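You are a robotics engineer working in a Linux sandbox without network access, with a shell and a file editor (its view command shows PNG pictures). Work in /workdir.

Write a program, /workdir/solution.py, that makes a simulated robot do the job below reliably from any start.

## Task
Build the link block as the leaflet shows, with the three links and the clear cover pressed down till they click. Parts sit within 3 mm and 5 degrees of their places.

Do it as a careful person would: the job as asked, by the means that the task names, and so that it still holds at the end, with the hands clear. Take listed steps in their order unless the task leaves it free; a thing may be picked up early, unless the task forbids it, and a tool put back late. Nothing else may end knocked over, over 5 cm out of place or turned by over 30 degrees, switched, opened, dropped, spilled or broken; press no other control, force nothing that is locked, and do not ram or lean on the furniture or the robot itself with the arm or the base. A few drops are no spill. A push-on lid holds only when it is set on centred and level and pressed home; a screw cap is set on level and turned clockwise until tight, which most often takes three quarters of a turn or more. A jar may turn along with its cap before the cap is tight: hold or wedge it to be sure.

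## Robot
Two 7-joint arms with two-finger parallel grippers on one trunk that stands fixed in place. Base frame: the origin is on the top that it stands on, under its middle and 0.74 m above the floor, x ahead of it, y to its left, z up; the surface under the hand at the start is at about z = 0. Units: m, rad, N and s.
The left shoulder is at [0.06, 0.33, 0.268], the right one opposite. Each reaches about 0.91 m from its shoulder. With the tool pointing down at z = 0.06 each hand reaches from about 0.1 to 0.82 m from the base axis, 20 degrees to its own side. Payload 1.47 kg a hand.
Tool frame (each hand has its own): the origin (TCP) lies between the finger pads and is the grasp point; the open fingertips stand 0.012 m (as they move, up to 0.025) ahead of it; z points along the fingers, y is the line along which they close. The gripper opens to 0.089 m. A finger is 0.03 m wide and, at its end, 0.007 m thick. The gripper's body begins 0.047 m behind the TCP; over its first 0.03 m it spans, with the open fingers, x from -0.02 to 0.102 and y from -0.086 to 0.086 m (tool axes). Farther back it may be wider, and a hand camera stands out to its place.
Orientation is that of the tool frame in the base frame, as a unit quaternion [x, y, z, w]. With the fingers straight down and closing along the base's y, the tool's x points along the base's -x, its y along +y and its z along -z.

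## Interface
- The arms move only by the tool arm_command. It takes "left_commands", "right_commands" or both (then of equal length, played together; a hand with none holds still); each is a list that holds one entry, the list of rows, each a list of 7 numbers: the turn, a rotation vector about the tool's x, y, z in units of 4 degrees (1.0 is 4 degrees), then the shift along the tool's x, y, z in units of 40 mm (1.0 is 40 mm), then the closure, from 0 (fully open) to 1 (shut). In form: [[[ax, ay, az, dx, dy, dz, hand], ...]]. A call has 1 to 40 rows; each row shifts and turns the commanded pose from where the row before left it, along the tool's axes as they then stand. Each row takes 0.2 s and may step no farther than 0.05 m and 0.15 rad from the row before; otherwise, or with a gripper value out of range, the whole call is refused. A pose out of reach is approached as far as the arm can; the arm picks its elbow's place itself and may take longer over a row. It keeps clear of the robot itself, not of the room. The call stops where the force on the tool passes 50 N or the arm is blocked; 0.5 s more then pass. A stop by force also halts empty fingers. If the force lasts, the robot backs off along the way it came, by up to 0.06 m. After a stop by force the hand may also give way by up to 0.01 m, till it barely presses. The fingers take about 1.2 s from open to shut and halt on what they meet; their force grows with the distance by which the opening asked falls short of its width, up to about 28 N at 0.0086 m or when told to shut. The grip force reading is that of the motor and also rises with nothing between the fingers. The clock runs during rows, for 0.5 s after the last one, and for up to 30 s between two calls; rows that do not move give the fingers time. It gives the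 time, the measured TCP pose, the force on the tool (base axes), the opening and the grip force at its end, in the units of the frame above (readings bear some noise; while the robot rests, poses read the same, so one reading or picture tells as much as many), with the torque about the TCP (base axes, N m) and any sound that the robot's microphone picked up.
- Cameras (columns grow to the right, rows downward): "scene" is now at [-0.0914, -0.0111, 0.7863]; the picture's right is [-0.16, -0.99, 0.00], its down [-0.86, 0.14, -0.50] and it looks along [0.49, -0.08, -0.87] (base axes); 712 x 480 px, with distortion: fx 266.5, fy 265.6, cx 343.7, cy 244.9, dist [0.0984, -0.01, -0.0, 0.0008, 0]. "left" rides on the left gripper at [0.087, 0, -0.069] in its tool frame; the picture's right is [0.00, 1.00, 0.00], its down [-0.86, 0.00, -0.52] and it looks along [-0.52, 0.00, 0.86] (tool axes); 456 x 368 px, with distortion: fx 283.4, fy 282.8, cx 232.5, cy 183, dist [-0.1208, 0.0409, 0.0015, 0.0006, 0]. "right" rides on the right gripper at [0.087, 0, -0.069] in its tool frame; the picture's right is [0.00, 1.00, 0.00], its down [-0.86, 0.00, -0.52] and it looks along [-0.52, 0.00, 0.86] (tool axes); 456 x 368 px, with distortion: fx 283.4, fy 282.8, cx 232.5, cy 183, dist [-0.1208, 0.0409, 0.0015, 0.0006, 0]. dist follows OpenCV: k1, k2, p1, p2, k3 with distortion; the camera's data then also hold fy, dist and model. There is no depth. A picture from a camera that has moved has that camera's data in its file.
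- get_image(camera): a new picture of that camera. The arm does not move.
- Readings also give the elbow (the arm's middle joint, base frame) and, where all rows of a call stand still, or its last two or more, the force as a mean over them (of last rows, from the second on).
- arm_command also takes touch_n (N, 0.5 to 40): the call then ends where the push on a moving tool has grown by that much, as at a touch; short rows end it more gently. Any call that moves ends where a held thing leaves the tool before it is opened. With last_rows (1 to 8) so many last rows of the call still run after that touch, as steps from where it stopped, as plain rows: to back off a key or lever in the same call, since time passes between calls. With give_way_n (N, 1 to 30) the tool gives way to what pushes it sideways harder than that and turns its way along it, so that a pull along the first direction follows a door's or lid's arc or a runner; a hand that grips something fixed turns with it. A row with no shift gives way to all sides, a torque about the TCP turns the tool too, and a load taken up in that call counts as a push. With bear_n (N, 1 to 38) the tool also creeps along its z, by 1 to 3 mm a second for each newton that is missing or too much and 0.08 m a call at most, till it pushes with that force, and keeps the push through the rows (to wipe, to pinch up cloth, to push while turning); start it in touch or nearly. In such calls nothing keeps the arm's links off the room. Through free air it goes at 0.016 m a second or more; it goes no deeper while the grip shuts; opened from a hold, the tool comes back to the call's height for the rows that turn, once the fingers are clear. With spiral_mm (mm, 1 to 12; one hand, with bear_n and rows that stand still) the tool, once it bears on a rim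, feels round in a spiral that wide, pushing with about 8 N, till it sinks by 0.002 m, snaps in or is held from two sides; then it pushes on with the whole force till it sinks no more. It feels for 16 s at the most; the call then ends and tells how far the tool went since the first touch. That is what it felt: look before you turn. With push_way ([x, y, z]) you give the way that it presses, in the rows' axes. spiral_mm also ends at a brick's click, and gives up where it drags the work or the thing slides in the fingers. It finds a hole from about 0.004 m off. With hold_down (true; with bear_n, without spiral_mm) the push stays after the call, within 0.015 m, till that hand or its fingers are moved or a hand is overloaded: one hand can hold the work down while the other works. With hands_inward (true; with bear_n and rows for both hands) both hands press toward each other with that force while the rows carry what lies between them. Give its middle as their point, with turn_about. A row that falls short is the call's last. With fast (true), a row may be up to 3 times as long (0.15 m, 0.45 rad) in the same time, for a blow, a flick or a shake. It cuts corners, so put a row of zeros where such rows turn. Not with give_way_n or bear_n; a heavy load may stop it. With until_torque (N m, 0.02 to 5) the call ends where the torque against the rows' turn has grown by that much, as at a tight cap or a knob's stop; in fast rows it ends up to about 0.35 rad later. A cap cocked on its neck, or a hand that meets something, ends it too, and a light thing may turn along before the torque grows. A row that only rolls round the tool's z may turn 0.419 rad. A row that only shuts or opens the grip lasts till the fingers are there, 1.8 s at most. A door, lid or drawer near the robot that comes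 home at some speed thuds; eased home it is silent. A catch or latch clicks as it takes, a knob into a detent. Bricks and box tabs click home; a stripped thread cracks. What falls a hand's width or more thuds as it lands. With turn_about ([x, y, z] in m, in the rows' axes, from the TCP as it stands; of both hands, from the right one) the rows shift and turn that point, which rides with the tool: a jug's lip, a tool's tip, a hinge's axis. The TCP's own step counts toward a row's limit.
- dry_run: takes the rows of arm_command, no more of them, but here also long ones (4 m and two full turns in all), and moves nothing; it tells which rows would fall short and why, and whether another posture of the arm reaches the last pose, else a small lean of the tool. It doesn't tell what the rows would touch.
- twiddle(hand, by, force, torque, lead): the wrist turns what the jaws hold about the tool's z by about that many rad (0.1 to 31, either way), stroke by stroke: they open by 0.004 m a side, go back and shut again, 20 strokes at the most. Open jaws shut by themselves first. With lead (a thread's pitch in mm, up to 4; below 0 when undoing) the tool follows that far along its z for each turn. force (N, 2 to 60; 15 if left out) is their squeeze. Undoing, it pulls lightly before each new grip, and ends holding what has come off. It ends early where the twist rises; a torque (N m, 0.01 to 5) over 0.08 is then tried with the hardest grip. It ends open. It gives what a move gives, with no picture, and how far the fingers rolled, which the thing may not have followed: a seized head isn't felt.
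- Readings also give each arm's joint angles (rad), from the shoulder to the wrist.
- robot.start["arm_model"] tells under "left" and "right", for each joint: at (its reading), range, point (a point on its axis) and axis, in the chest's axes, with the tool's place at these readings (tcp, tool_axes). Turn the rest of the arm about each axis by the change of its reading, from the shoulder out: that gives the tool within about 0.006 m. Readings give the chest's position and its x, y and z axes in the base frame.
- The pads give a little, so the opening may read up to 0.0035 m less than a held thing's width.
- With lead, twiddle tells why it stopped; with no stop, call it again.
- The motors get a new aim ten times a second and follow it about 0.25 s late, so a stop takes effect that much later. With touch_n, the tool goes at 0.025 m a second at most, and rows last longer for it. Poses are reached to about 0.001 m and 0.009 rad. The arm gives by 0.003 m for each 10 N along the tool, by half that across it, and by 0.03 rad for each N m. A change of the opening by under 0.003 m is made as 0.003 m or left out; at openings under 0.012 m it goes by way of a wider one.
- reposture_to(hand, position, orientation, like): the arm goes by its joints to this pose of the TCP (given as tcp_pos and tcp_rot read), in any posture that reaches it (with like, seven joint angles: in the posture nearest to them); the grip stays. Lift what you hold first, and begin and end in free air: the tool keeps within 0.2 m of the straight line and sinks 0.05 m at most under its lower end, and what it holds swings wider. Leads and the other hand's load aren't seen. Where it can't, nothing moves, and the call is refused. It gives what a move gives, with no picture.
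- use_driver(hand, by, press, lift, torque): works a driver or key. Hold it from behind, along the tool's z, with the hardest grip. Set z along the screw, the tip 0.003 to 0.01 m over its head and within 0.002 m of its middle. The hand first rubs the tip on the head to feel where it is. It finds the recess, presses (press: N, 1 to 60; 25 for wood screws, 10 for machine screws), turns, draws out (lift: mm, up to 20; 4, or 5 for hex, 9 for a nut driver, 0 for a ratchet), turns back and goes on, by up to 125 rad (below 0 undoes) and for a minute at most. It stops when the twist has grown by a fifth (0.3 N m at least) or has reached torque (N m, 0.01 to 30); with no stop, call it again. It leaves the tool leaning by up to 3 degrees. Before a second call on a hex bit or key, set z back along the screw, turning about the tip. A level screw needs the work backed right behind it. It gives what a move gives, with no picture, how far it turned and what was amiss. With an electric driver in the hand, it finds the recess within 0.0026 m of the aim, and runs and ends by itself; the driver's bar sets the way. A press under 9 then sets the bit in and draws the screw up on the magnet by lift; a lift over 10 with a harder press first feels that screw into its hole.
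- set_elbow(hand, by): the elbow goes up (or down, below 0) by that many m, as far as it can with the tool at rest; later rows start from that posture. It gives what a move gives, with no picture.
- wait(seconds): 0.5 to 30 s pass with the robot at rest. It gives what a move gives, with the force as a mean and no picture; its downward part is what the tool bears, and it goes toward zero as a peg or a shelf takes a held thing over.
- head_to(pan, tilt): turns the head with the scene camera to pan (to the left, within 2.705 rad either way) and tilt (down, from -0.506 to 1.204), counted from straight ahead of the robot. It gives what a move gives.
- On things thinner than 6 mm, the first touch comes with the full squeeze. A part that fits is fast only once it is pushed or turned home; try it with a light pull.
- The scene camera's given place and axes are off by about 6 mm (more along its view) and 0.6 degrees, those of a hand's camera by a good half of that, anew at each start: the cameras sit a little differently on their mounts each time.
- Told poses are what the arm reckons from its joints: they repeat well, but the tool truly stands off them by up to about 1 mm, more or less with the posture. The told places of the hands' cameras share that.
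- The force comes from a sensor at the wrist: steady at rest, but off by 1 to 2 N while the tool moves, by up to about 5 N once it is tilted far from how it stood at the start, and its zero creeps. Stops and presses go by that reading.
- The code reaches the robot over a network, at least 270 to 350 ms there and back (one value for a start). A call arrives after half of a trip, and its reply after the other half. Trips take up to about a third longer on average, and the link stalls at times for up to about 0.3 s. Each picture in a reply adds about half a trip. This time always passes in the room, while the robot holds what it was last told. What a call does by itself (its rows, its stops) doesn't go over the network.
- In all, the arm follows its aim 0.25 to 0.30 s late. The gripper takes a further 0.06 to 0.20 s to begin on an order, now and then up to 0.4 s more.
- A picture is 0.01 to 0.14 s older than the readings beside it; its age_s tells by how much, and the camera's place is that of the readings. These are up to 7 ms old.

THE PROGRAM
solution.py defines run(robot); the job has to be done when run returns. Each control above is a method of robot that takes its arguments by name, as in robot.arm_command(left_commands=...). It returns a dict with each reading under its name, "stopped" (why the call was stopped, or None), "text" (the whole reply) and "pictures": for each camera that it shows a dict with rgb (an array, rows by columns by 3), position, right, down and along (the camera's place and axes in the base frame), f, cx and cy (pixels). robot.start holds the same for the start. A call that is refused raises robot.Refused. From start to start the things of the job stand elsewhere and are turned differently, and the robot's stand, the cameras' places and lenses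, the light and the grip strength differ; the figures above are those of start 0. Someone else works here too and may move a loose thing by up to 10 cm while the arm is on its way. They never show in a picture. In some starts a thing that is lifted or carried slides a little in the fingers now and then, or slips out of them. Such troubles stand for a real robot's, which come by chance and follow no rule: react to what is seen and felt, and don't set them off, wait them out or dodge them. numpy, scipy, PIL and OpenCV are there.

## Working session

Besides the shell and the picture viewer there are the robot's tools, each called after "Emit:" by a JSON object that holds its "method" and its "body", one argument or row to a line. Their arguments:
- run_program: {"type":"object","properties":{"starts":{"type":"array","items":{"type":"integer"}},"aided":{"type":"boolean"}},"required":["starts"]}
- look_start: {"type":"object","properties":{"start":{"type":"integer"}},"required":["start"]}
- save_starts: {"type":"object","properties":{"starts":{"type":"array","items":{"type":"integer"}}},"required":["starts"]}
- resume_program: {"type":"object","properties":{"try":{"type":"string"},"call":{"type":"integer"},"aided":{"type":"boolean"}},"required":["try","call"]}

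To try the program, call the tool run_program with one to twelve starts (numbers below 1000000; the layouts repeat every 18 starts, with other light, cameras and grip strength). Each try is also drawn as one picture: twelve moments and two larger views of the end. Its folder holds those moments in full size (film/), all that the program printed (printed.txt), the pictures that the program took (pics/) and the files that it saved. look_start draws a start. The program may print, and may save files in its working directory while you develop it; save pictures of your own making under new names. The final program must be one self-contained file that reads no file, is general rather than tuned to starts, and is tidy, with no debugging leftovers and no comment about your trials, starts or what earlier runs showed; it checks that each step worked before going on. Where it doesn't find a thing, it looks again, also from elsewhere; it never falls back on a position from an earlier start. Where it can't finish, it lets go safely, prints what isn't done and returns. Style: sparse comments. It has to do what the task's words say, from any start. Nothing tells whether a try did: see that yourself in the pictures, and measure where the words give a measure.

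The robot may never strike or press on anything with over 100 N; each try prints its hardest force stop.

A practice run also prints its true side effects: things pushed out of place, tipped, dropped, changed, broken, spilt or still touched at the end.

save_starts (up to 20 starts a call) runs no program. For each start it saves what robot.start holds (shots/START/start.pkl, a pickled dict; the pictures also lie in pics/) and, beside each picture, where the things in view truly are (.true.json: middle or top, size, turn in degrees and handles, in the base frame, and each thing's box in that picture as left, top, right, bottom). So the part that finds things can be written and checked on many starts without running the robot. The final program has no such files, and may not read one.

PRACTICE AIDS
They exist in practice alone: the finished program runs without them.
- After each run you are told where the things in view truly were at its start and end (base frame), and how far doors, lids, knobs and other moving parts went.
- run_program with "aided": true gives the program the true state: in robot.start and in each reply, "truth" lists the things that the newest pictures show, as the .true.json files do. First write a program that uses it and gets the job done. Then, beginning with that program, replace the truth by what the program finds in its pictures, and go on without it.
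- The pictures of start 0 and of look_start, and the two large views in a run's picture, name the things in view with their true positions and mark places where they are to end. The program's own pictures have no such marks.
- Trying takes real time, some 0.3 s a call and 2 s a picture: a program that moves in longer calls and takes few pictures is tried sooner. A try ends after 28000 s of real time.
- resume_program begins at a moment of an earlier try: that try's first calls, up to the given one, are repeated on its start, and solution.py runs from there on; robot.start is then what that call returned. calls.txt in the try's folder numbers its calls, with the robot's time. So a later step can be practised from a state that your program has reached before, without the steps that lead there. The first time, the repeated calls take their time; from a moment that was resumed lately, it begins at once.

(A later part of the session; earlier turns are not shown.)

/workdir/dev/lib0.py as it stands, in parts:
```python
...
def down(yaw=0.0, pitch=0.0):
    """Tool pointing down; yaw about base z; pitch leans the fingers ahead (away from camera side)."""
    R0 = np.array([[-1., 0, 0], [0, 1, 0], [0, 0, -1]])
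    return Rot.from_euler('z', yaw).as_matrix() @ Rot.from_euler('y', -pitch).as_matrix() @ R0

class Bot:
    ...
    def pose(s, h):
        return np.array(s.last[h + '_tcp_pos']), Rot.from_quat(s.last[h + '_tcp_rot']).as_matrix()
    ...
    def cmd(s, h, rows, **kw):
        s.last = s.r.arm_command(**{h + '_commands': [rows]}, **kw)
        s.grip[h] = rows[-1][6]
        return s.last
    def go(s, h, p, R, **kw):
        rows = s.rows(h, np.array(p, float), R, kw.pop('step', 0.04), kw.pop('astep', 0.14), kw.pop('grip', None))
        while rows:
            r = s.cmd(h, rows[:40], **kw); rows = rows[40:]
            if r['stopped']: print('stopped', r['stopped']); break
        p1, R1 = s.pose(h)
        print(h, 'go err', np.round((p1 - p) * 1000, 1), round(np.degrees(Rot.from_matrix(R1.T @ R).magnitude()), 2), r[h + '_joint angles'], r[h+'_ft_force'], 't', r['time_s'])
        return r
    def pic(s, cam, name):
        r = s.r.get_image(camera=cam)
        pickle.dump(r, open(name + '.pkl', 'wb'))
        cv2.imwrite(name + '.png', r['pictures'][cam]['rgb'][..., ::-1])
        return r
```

Emit:
{"method": "run_program", "body": {
  "starts": [0],
  "aided": true
}}

```text
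start 0: the program ran to its end; ended at 51 s after 40 calls; force stops 0; side effects: none; picture: runs/003_start0/film.png
truly, at the start (base frame, m): link block base middle [0.303, -0.146, 0.014], turned -122.0 degrees; large fork terminal middle [0.326, 0.293, 0.025], turned 135.0 degrees; large fork terminal middle [0.355, 0.011, 0.025], turned -170.0 degrees; large fork terminal middle [0.215, 0.164, 0.025], turned -179.0 degrees; large fork terminal middle [0.444, 0.214, 0.025], turned -167.0 degrees; large fork terminal middle [0.316, 0.15, 0.029], turned 109.0 degrees; large fork terminal middle [0.439, 0.322, 0.008], turned -25.0 degrees; blue barrier middle [0.314, -0.384, 0.041], turned -91.0 degrees; blue barrier middle [0.312, -0.474, 0.041], turned -91.0 degrees; copper link middle [0.187, 0.313, 0.007], turned -77.0 degrees; copper link middle [0.386, 0.151, 0.022], turned -90.0 degrees; copper link middle [0.455, 0.031, 0.007], turned -16.0 degrees; clear cover middle [0.428, -0.476, 0.062], turned 91.0 degrees; link block leaflet middle [0.603, -0.146, 0.133], turned -90.0 degrees; black parts board middle [0.33, 0.15, 0.009], turned -90.0 degrees; black parts board middle [0.365, -0.431, 0.009], turned -91.0 degrees
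truly, at the end (base frame, m): link block base middle [0.303, -0.146, 0.014], turned -122.0 degrees; large fork terminal middle [0.326, 0.293, 0.025], turned 135.0 degrees; large fork terminal middle [0.355, 0.011, 0.025], turned -170.0 degrees; large fork terminal middle [0.215, 0.164, 0.025], turned -179.0 degrees; large fork terminal middle [0.444, 0.214, 0.025], turned -167.0 degrees; large fork terminal middle [0.316, 0.15, 0.029], turned 109.0 degrees; large fork terminal middle [0.439, 0.322, 0.008], turned -25.0 degrees; blue barrier middle [0.314, -0.384, 0.041], turned -91.0 degrees; blue barrier middle [0.312, -0.474, 0.041], turned -91.0 degrees; copper link middle [0.187, 0.313, 0.007], turned -77.0 degrees; copper link middle [0.386, 0.151, 0.022], turned -90.0 degrees; copper link middle [0.455, 0.031, 0.007], turned -16.0 degrees; clear cover middle [0.428, -0.476, 0.062], turned 91.0 degrees; black parts board middle [0.33, 0.15, 0.009], turned -90.0 degrees; black parts board middle [0.365, -0.431, 0.009], turned -91.0 degrees; duster middle [0.321, -0.684, 0.017], its own corners [[0.385, -0.753, 0.001], [0.421, -0.677, 0.009], [0.231, -0.639, 0.001], [0.26, -0.776, 0.001]], 27% lying open
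 -0.1] 0.19 [1.223, -0.723, -0.471, 2.604, -0.661, 1.044, -2.025] [0.2, 0.0, -0.1] t 3.3
right go err [1.  0.2 0.1] 0.37 [1.363, -0.213, -0.581, 2.189, -0.452, 0.923, -2.122] [0.1, -0.2, 0.0] t 5.5
right go err [-0.4 -0.5 -0.5] 0.27 [1.103, -0.757, -0.705, 2.499, -0.735, 1.035, -2.354] [0.1, -0.2, 0.2] t 8.2
right go err [0.1 0.7 0.2] 0.12 [1.007, -0.789, -0.723, 2.758, -0.86, 0.857, -2.244] [-0.4, -0.3, -0.3] t 10.2
right go err [ 0.7 -0.1 -0.5] 0.23 [1.232, -0.515, -0.644, 2.627, -0.749, 0.78, -2.028] [0.0, -0.3, -0.3] t 12.2
right go err [-0.2  0.2  0.7] 0.26 [1.386, -0.211, -0.579, 2.417, -0.559, 0.73, -1.946] [0.1, -0.1, 0.0] t 14.1
taken
dict_keys(['stopped', 'text', 'taken', 'truth', 'pictures'])
right go err [ 0.2 -0.5  0. ] 0.32 [1.431, -0.426, -0.845, 2.508, -0.141, 1.166, -2.402] [-0.3, 0.1, -0.1] t 16.4
right go err [-0.3  0.3 -0.7] 0.3 [1.222, -0.326, -0.628, 2.803, -0.319, 0.634, -1.702] [0.0, 0.1, 0.0] t 18.8
right go err [ 0.3 -0.5  0.5] 0.23 [1.299, -0.667, -0.586, 2.613, -0.384, 1.134, -2.157] [0.2, 0.2, -0.4] t 21.1
right go err [0.9 0.  0.8] 0.16 [0.915, -0.927, -1.042, 2.454, -0.784, 1.361, -2.824] [0.2, 0.0, -0.2] t 23.6
right go err [ 0.2  0.7 -0.4] 0.26 [1.112, -0.831, -1.312, 2.351, -0.864, 1.223, -2.85] [0.0, 0.1, 0.0] t 25.3
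right go err [ 0.2 -0.2  0.1] 0.55 [0.869, -1.168, -1.077, 2.82, -0.991, 1.333, -3.056] [0.1, 0.2, -0.1] t 27.5
left go err [ 0.2 -0.2  0.7] 0.11 [0.843, -0.546, -0.831, 2.902, -0.614, 0.726, -2.564] [0.4, -0.4, 0.0] t 30.1
left go err [ 0.4 -0.4  0.2] 0.21 [0.703, -0.482, -0.667, 2.915, -0.478, 0.675, -1.874] [0.0, 0.1, 0.0] t 32.6
left go err [ 0.4 -0.1  0.2] 0.52 [1.185, -0.89, -1.208, 2.854, -1.019, 1.012, -3.063] [-0.1, -0.2, -0.3] t 36.6
left go err [ 0.1  0.1 -0.2] 0.43 [1.567, -0.585, -1.569, 2.501, -0.836, 0.845, -2.51] [-0.1, 0.0, -0.1] t 39.1
left go err [-0.2 -0.4 -0.3] 0.34 [1.712, -0.576, -1.763, 2.515, -0.925, 0.735, -2.45] [0.0, -0.1, 0.0] t 40.2
left go err [0.6 0.7 0.1] 0.38 [1.471, -0.595, -1.443, 2.491, -0.787, 0.908, -2.539] [0.0, -0.2, -0.3] t 41.9
left go err [ 1.2 -0.2  0.1] 0.32 [2.724, -0.593, -1.976, 2.063, -0.684, 0.949, -2.019] [0.2, 0.1, 0.2] t 44.3
left go err [-0.5 -0.4 -0.2] 0.34 [2.801, -0.689, -2.094, 2.091, -0.82, 0.845, -1.936] [0.0, -0.2, 0.1] t 45.7
left go err [-0.3 -0.2 -0.4] 0.16 [2.716, -0.595, -1.967, 2.07, -0.691, 0.946, -2.012] [-0.4, -0.2, -0.2] t 47.4
left go err [ 0.1 -1.   0.2] 0.48 [1.997, -0.709, -1.508, 2.519, -0.946, 0.93, -2.993] [-0.2, -0.1, 0.0] t 49.9
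```

```bash
cd /workdir/runs/003_start0; ls -R . | head -120; head -30 printed.txt; cat calls.txt | head -20
```

```text
.:
barrier.pkl
barrier.png
base0.pkl
base0.png
base1.pkl
base1.png
calls.txt
cover0.pkl
cover0.png
cover1.pkl
cover1.png
film
film.png
leaf0.pkl
leaf0.png
leaf1.pkl
leaf1.png
leaf2.pkl
leaf2.png
leaf3.pkl
leaf3.png
leaf4.pkl
leaf4.png
leaf5.pkl
leaf5.png
link0.pkl
link0.png
link1.pkl
link1.png
pics
printed.txt
solution.py
term0.pkl
term0.png
term1.pkl
term1.png
term2.pkl
term2.png
term3.pkl
term3.png

./film:
00_0s.png
01_6s.png
02_12s.png
03_12s.png
04_19s.png
05_24s.png
06_30s.png
07_37s.png
08_42s.png
09_42s.png
10_47s.png
11_51s.png

./pics:
000_left.json
000_left.png
000_right.json
000_right.png
000_scene.json
000_scene.png
003_right.json
003_right.png
006_right.json
006_right.png
008_right.json
008_right.png
010_right.json
010_right.png
013_right.json
013_right.png
015_right.json
015_right.png
017_right.json
017_right.png
020_right.json
020_right.png
023_right.json
023_right.png
026_right.json
026_right.png
028_right.json
028_right.png
031_left.json
031_left.png
033_left.json
033_left.png
036_left.json
036_left.png
039_left.json
039_left.png
044_left.json
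044_left.png
048_left.json
048_left.png
/workdir/runs/003_start0 True 2
left go err [-0.9  1.  -0.7] 0.26 [0.86, -0.796, -0.532, 2.389, -0.37, 1.477, -2.637] [-0.3, -0.1, 0.0] t 1.7
time_s: 1.7
left_tcp_pos: [0.3491, 0.301, 0.2993]
left_tcp_rot: [0.0, 1.0, -0.002, 0.001]
left_ft_force: [-0.3, -0.1, 0.0]
left_ft_torque: [0.02, -0.04, 0.0]
left_gripper_width: 0.0888
left_grasp_force: 0.1
left_joint angles: [0.86, -0.796, -0.532, 2.389, -0.37, 1.477, -2.637]
left_elbow: [-0.0361, 0.482, 0.5051]
right_tcp_pos: [0.441, -0.1395, 0.2799]
right_tcp_rot: [-0.001, 1.0, 0.0, 0.0]
right_ft_force: [0.1, -0.1, 0.0]
right_ft_torque: [0.01, 0.01, 0.0]
right_gripper_width: 0.0888
right_grasp_force: 0.0
right_joint angles: [1.456, -0.291, -0.887, 2.073, -0.236, 1.264, -2.482]
right_elbow: [0.0941, -0.3869, 0.5581]
left joints allow a turn about the tool's z of: [1.571, -6.283]
chest position: [-0.0, 0.0001, 0.2681]
chest axes: [[1.0, 0.0, 0.0], [0.0, 1.0, 0.0], [0.0, 0.0, 1.0]]
head pan, tilt: [-0.161, 1.049]
dict_keys(['stopped', 'text', 'time_s', 'left_tcp_pos', 'left_tcp_rot', 'left_ft_force', 'left_ft_torque', 'left_gripper_width', 'left_grasp_force', 'left_joint angles', 'left_elbow', 'right_tcp_pos', 'right_tcp_rot', 'right_ft_force', 'right_ft_torque', 'right_gripper_width', 'right_grasp_force', 'right_joint angles', 'right_elbow', "left joints allow a turn about the tool's z of", 'chest position', 'chest axes', 'head pan, tilt', 'truth', 'pictures'])
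dict_keys([])
right go err [ 0.  -0.2 -0.1] 0.19 [1.223, -0.723, -0.471, 2.604, -0.661, 1.044, -2.025] [0.2, 0.0, -0.1] t 3.3
right go err [1.  0.2 0.1] 0.37 [1.363, -0.213, -0.581, 2.189, -0.452, 0.923, -2.122] [0.1, -0.2, 0.0] t 5.5
right go err [-0.4 -0.5 -0.5] 0.27 [1.103, -0.757, -0.705, 2.499, -0.735, 1.035, -2.354] [0.1, -0.2, 0.2] t 8.2
right go err [0.1 0.7 0.2] 0.12 [1.007, -0.789, -0.723, 2.758, -0.86, 0.857, -2.244] [-0.4, -0.3, -0.3] t 10.2
right go err [ 0.7 -0.1 -0.5] 0.23 [1.232, -0.515, -0.644, 2.627, -0.749, 0.78, -2.028] [0.0, -0.3, -0.3] t 12.2
1 1.7 s arm_command
2 3.3 s arm_command
3 3.6 s get_image
4 5.5 s arm_command
5 5.9 s get_image
6 8.2 s arm_command
7 8.6 s get_image
8 10.2 s arm_command
9 10.5 s get_image
10 12.2 s arm_command
11 12.5 s get_image
12 14.1 s arm_command
13 14.4 s get_image
14 16.4 s arm_command
15 16.8 s get_image
16 18.8 s arm_command
17 19.1 s get_image
18 21.1 s arm_command
19 23.6 s arm_command
20 23.9 s get_image
```

```bash
cd /workdir; cat > dev/mont.py <<'EOF'
import sys, cv2, numpy as np
def mont(files, out, cols=3, scale=1.0, rot=False):
    ims=[]
    for f in files:
        im=cv2.imread(f) if isinstance(f,str) else f
        if rot: im=im[::-1,::-1].copy()
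        im=cv2.resize(im,None,fx=scale,fy=scale,interpolation=cv2.INTER_CUBIC)
        if isinstance(f,str): cv2.putText(im,f.split('/')[-1],(3,12),0,0.45,(0,255,255),1)
        ims.append(im)
    h=max(i.shape[0] for i in ims); w=max(i.shape[1] for i in ims)
    rows=(len(ims)+cols-1)//cols
    o=np.zeros((rows*h,cols*w,3),np.uint8)
    for k,i in enumerate(ims): o[k//cols*h:k//cols*h+i.shape[0],k%cols*w:k%cols*w+i.shape[1]]=i
    cv2.imwrite(out,o)
if __name__=='__main__':
    mont(sys.argv[5:],sys.argv[1],int(sys.argv[2]),float(sys.argv[3]),sys.argv[4]=='r')
EOF
cd runs/003_start0; python3 ../../dev/mont.py /tmp/a.png 2 1.7 r leaf*.png; python3 ../../dev/mont.py /tmp/b.png 2 1.7 r base*.png cover*.png barrier.png link1.png;  python3 ../../dev/mont.py /tmp/c.png 2 1.7 r term*.png link0.png
```

```text
(no output)
```

View /tmp/a.png

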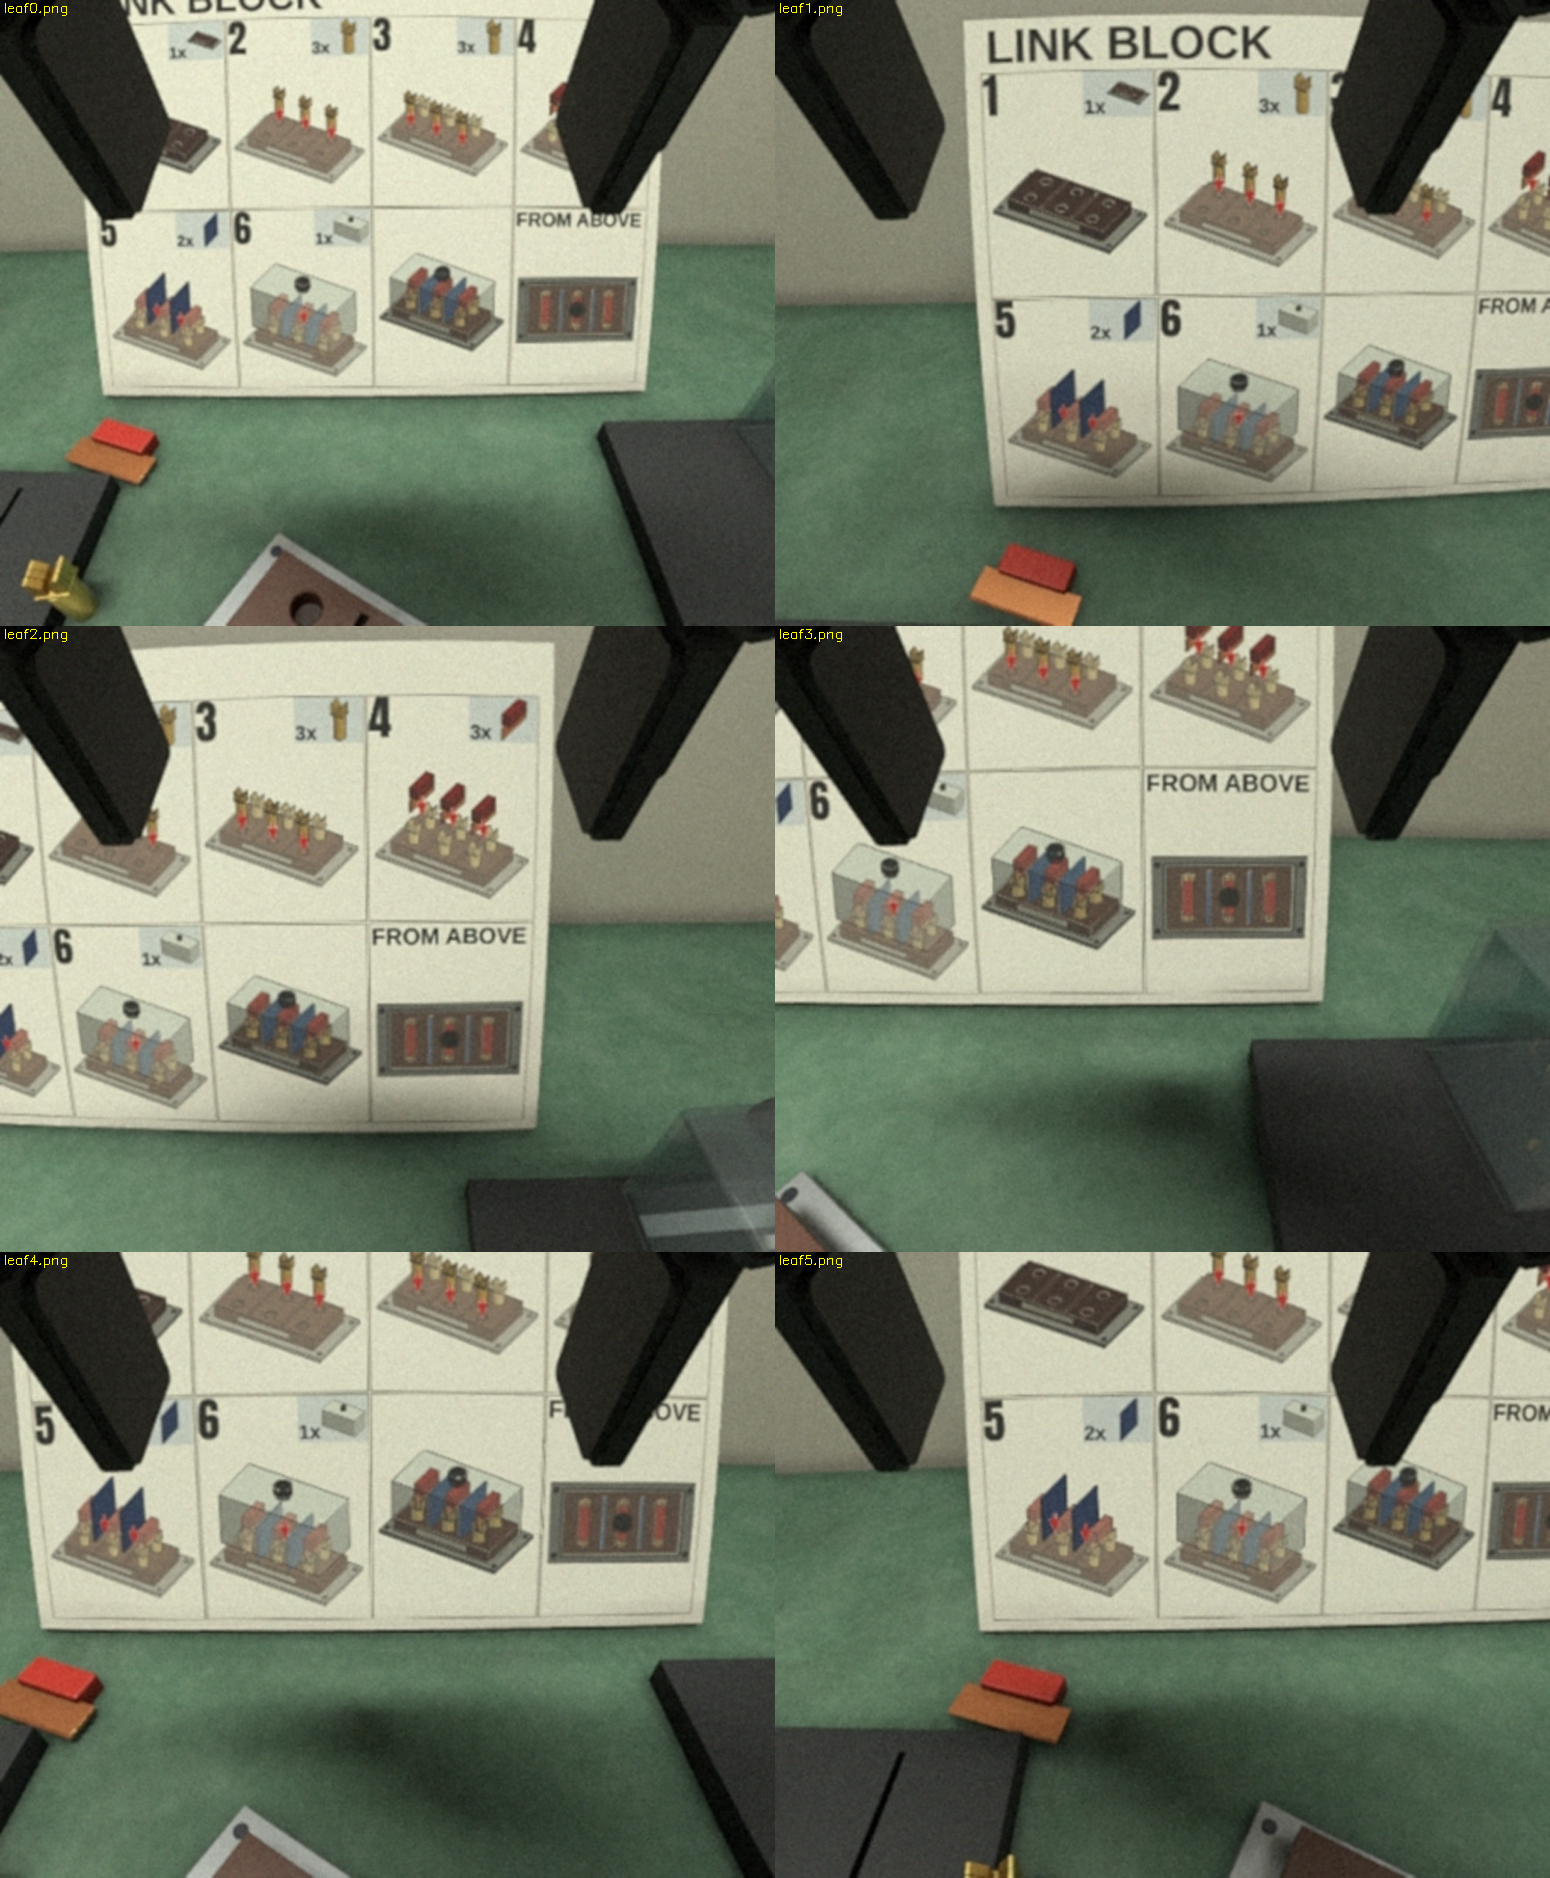

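View /tmp/b.png

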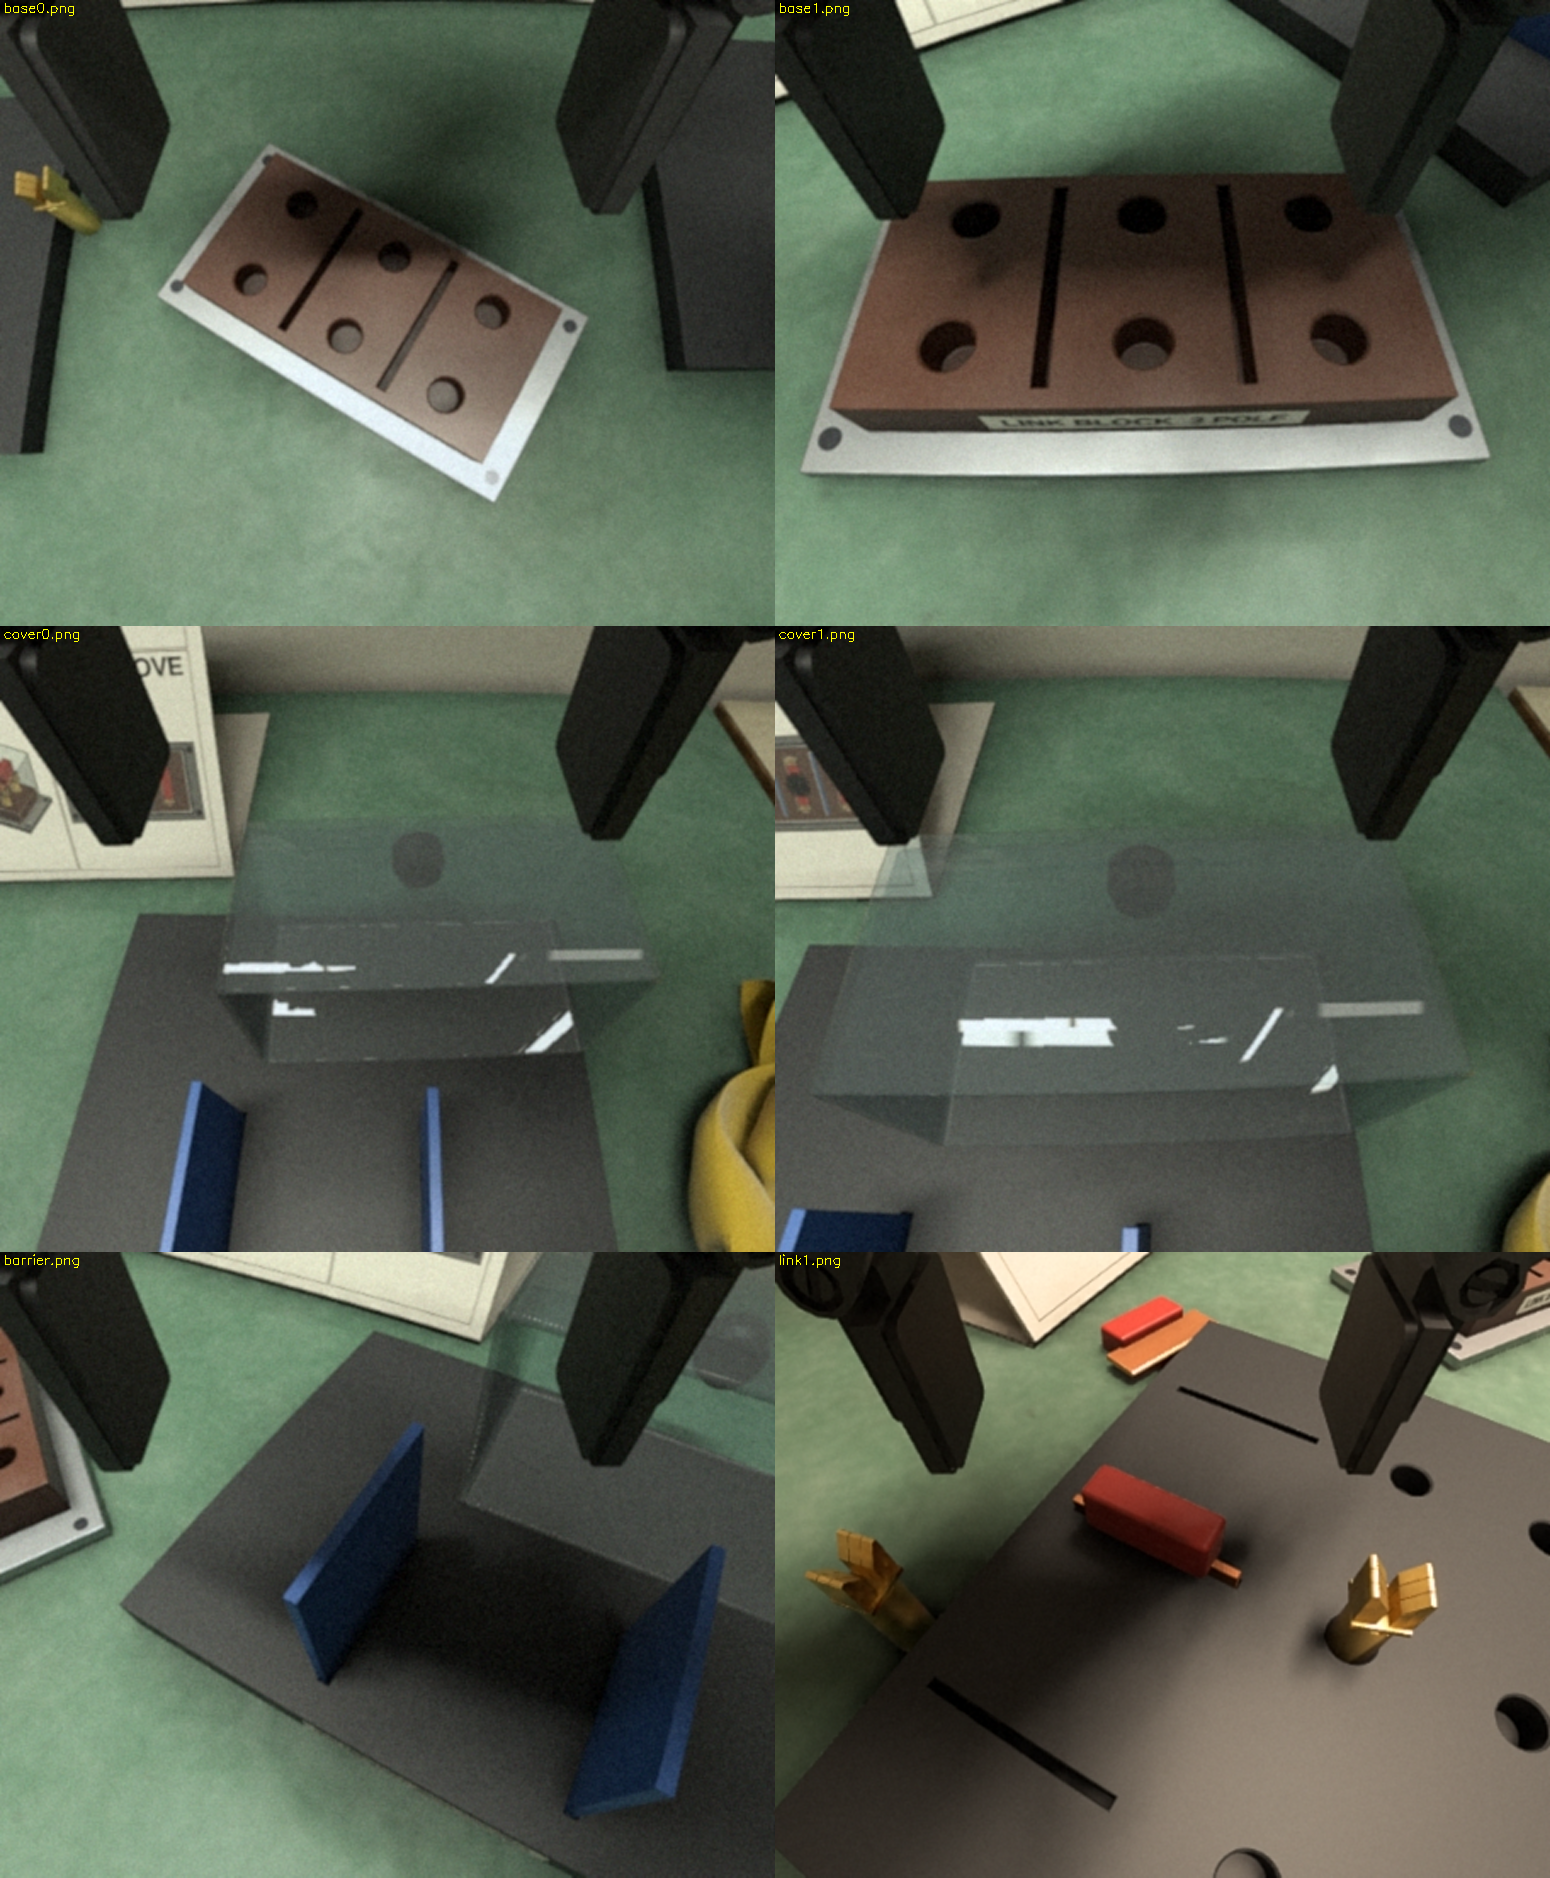

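View /tmp/c.png

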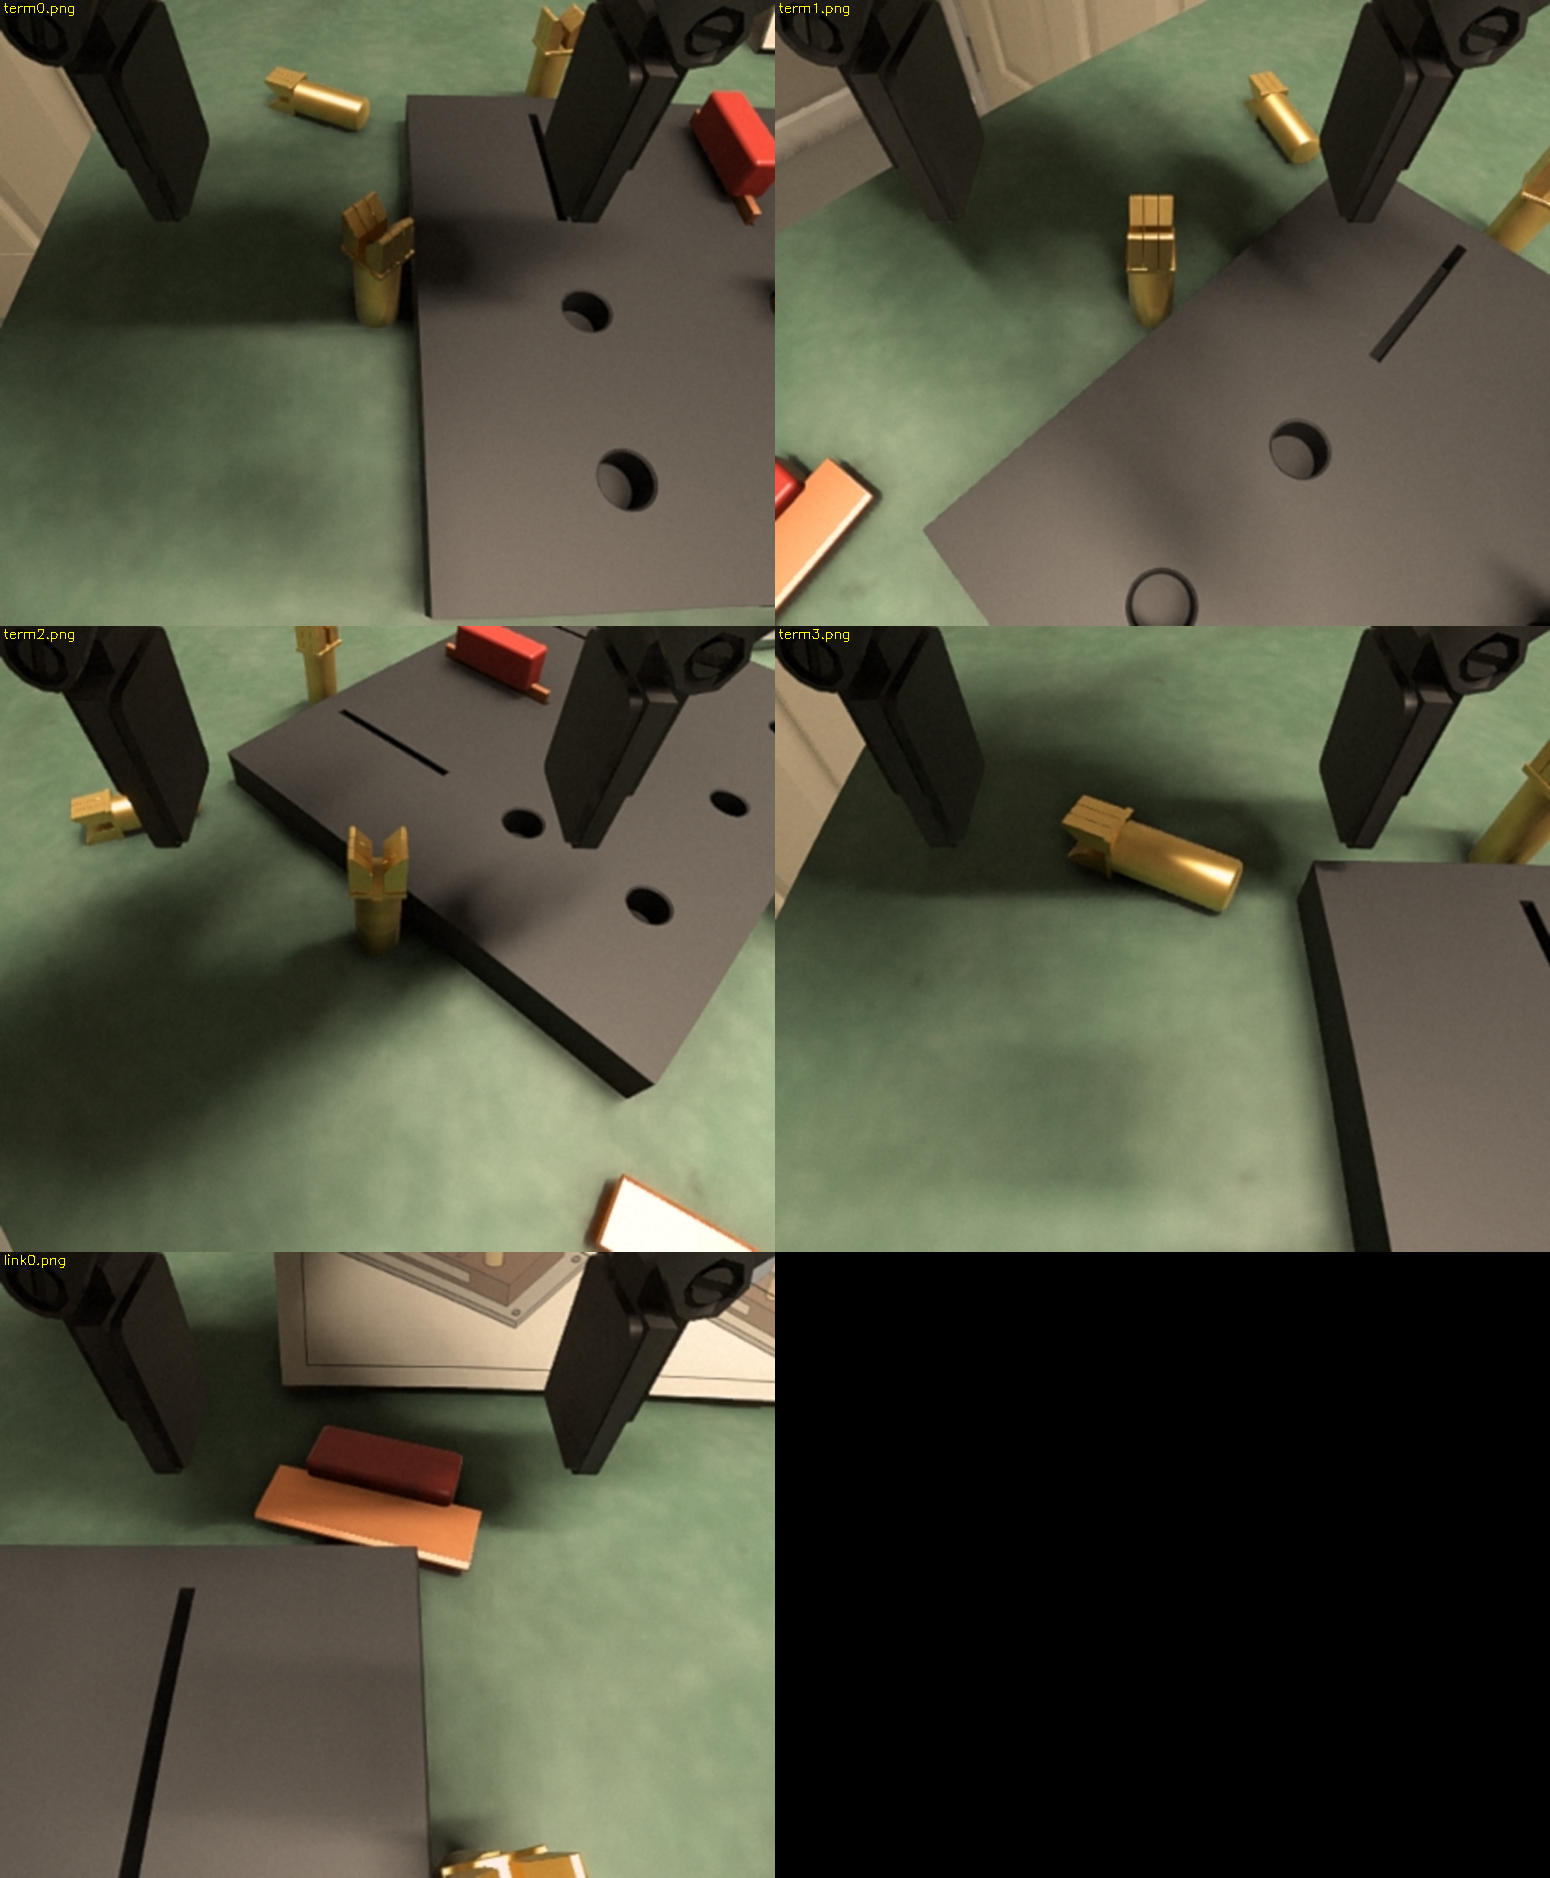

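```bash
cd /workdir; cat dev/lib0.py > solution.py; cat >> solution.py <<'EOF'

def run(robot):
    t0 = time.time()
    b = Bot(robot)
    b.go('left', [0.35, 0.3, 0.3], down())
    h = 'right'
    c = np.array([0.303, -0.146, 0.0])
    r = b.go(h, c + [0, 0, 0.1], down())
    Z = [0.] * 7
    def show(tag, r):
        p, R = b.pose(h)
        print(tag, np.round((p - c) * 1000, 1), np.round(np.degrees(Rot.from_matrix(down().T @ R).as_rotvec()), 2), r[h + '_gripper_width'], r[h + '_grasp_force'], r[h + '_ft_force'], r['time_s'], r['stopped'])
    show('s', r)
    for i in range(3): show('zero', b.cmd(h, [Z]))
    for i in range(6): show('+0.2x', b.cmd(h, [[0, 0, 0, 0.005, 0, 0, 0]]))
    for i in range(4): show('-0.5x', b.cmd(h, [[0, 0, 0, -0.0125, 0, 0, 0]]))
    for i in range(4): show('+1y', b.cmd(h, [[0, 0, 0, 0, 0.025, 0, 0]]))
    for i in range(4): show('+10z', b.cmd(h, [[0, 0, 0, 0, 0, 0.25, 0]]))
    for i in range(4): show('-10z', b.cmd(h, [[0, 0, 0, 0, 0, -0.25, 0]]))
    for i in range(4): show('rz0.4', b.cmd(h, [[0, 0, 0.1, 0, 0, 0, 0]]))
    print('real', time.time() - t0)
    for g in [0.25, 0.5, 0.75, 0.85, 1.0, 0.9, 0.5, 0.0]:
        show('grip%.2f' % g, b.cmd(h, [[0, 0, 0, 0, 0, 0, g]]))
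        b.pic(h, 'grip%.2f' % g)
    print('real', time.time() - t0)
    k = 0
    for yaw, z, pitch in [(-32, 0.06, 0), (-32, 0.12, 0), (-32, 0.1, -0.4), (30, 0.1, 0), (60, 0.09, 0), (100, 0.1, 0), (148, 0.07, 0), (148, 0.1, -0.3), (190, 0.1, 0), (238, 0.09, 0), (120, 0.1, 0), (0, 0.1, 0.3)]:
        R = down(np.radians(yaw), pitch)
        b.go(h, c + [0, 0, z] - 0.01 * R[:, 0], R)
        b.pic(h, 'base%d' % k); k += 1
    print('real', time.time() - t0)
    print(robot.dry_run(right_commands=[[[0, 0, 0, -10, 0, 0, 0], [0, 0, 0, -10, 0, 0, 0]]]))
    print(robot.dry_run(right_commands=[[[0, 0, 0, -1, 0, 0, 0], [0, 0, 60, 0, 0, 0, 0]]]))
    print(robot.dry_run(right_commands=[[[0, 0, 0, -1, 0, 0, 0]]]))
    b.go(h, [0.3, -0.28, 0.1], down())
    b.go(h, [0.18, -0.18, 0.1], down())
    for g in [0, 0.5, 1.0]:
        b.go(h, [0.18, -0.18, 0.04], down(), grip=g)
        b.cmd(h, [[0, 0, 0, 0, 0, 0, g]])
        r = b.go(h, [0.18, -0.18, 0.0], down(), touch_n=3, step=0.003)
        print(r['text'] if g == 0 else '')
        show('touch', r)
    b.go(h, [0.18, -0.18, 0.1], down())
    print('real', time.time() - t0)
EOF
```

```text
(no output)
```

Emit:
{"method": "run_program", "body": {
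  "starts": [0],
  "aided": true
}}

```text
start 0: the program ran to its end; ended at 97 s after 86 calls; force stops 0; side effects: none; picture: runs/004_start0/film.png
truly, at the start (base frame, m): link block base middle [0.303, -0.146, 0.014], turned -122.0 degrees; large fork terminal middle [0.326, 0.293, 0.025], turned 135.0 degrees; large fork terminal middle [0.355, 0.011, 0.025], turned -170.0 degrees; large fork terminal middle [0.215, 0.164, 0.025], turned -179.0 degrees; large fork terminal middle [0.444, 0.214, 0.025], turned -167.0 degrees; large fork terminal middle [0.316, 0.15, 0.029], turned 109.0 degrees; large fork terminal middle [0.439, 0.322, 0.008], turned -25.0 degrees; blue barrier middle [0.314, -0.384, 0.041], turned -91.0 degrees; blue barrier middle [0.312, -0.474, 0.041], turned -91.0 degrees; copper link middle [0.187, 0.313, 0.007], turned -77.0 degrees; copper link middle [0.386, 0.151, 0.022], turned -90.0 degrees; copper link middle [0.455, 0.031, 0.007], turned -16.0 degrees; clear cover middle [0.428, -0.476, 0.062], turned 91.0 degrees; link block leaflet middle [0.603, -0.146, 0.133], turned -90.0 degrees; black parts board middle [0.33, 0.15, 0.009], turned -90.0 degrees; black parts board middle [0.365, -0.431, 0.009], turned -91.0 degrees
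truly, at the end (base frame, m): link block base middle [0.303, -0.146, 0.014], turned -122.0 degrees; large fork terminal middle [0.326, 0.293, 0.025], turned 135.0 degrees; large fork terminal middle [0.355, 0.011, 0.025], turned -170.0 degrees; large fork terminal middle [0.215, 0.164, 0.025], turned -179.0 degrees; large fork terminal middle [0.444, 0.214, 0.025], turned -167.0 degrees; large fork terminal middle [0.316, 0.15, 0.029], turned 109.0 degrees; large fork terminal middle [0.439, 0.322, 0.008], turned -25.0 degrees; blue barrier middle [0.314, -0.384, 0.041], turned -91.0 degrees; blue barrier middle [0.313, -0.475, 0.041], turned -91.0 degrees; copper link middle [0.187, 0.313, 0.007], turned -77.0 degrees; copper link middle [0.386, 0.151, 0.022], turned -90.0 degrees; copper link middle [0.455, 0.031, 0.007], turned -16.0 degrees; clear cover middle [0.428, -0.476, 0.062], turned 91.0 degrees; black parts board middle [0.365, -0.431, 0.009], turned -91.0 degrees; black parts board middle [0.33, 0.15, 0.009], turned -90.0 degrees; link block leaflet middle [0.603, -0.146, 0.133], turned -90.0 degrees
e: 0.1
left_joint angles: [0.862, -0.792, -0.531, 2.388, -0.37, 1.478, -2.634]
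left_elbow: [-0.0351, 0.4811, 0.5061]
right_tcp_pos: [0.1813, -0.18, 0.0129]
right_tcp_rot: [0.003, 1.0, 0.001, 0.002]
right_ft_force: [0.6, 0.8, 1.5]
right_ft_torque: [-0.08, 0.05, 0.01]
right_gripper_width: 0.0885
right_grasp_force: 0.3
right_joint angles: [1.784, -1.414, -1.581, 3.094, -1.578, 1.412, -1.4]
right_elbow: [0.172, -0.602, 0.313]
right joints allow a turn about the tool's z of: [4.363, -1.571]
chest position: [-0.0, 0.0001, 0.2681]
chest axes: [[1.0, 0.0, 0.0], [0.0, 1.0, 0.0], [0.0, 0.0, 1.0]]
head pan, tilt: [-0.161, 1.049]
hardest press of base, trunk or arm so far: 70 N
stops so far: 1
stopped in row 11 (right hand): the force on the tool changed by as much as was asked; the commanded pose now lies on the row's line, as far along as the tool got
touch [-121.7  -34.    12.9] [-0.11 -0.23  0.34] 0.0885 0.3 [0.6, 0.8, 1.5] 86.0 stopped in row 11 (right hand): the force on the tool changed by as much as was asked; the commanded pose now lies on the row's line, as far along as the tool got
right go err [-1.5 -0.7 -0.3] 0.36 [1.749, -1.463, -1.405, 3.107, -1.403, 1.464, -1.429] [0.2, 0.1, 0.0] t 87.6
stopped stopped in row 8 (right hand): the force on the tool changed by as much as was asked; the commanded pose now lies on the row's line, as far along as the tool got
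right go err [ 0.1 -0.2 23.8] 0.16 [1.77, -1.428, -1.506, 3.1, -1.501, 1.429, -1.415] [0.4, 0.2, 0.6] t 91.0

touch [-122.9  -34.2   23.8] [-0.11  0.   -0.11] 0.0448 0.2 [0.4, 0.2, 0.6] 91.0 stopped in row 8 (right hand): the force on the tool changed by as much as was asked; the commanded pose now lies on the row's line, as far along as the tool got
right go err [-0.5 -0.2  0.3] 0.53 [1.768, -1.452, -1.401, 3.091, -1.388, 1.463, -1.422] [0.2, 0.1, 0.0] t 92.6
stopped stopped in row 7 (right hand): the force on the tool changed by as much as was asked; the commanded pose now lies on the row's line, as far along as the tool got
right go err [-0.1 -0.6 24.7] 0.36 [1.78, -1.419, -1.496, 3.096, -1.489, 1.428, -1.407] [0.3, -0.1, 0.9] t 95.9

touch [-123.1  -34.6   24.7] [0.34 0.   0.11] 0.0 22.5 [0.3, -0.1, 0.9] 95.9 stopped in row 7 (right hand): the force on the tool changed by as much as was asked; the commanded pose now lies on the row's line, as far along as the tool got
right go err [-0.2  0.3  0.3] 0.53 [1.805, -1.555, -1.066, 3.042, -1.072, 1.597, -1.422] [0.2, 0.0, 0.0] t 97.1
real 99.386150598526
```

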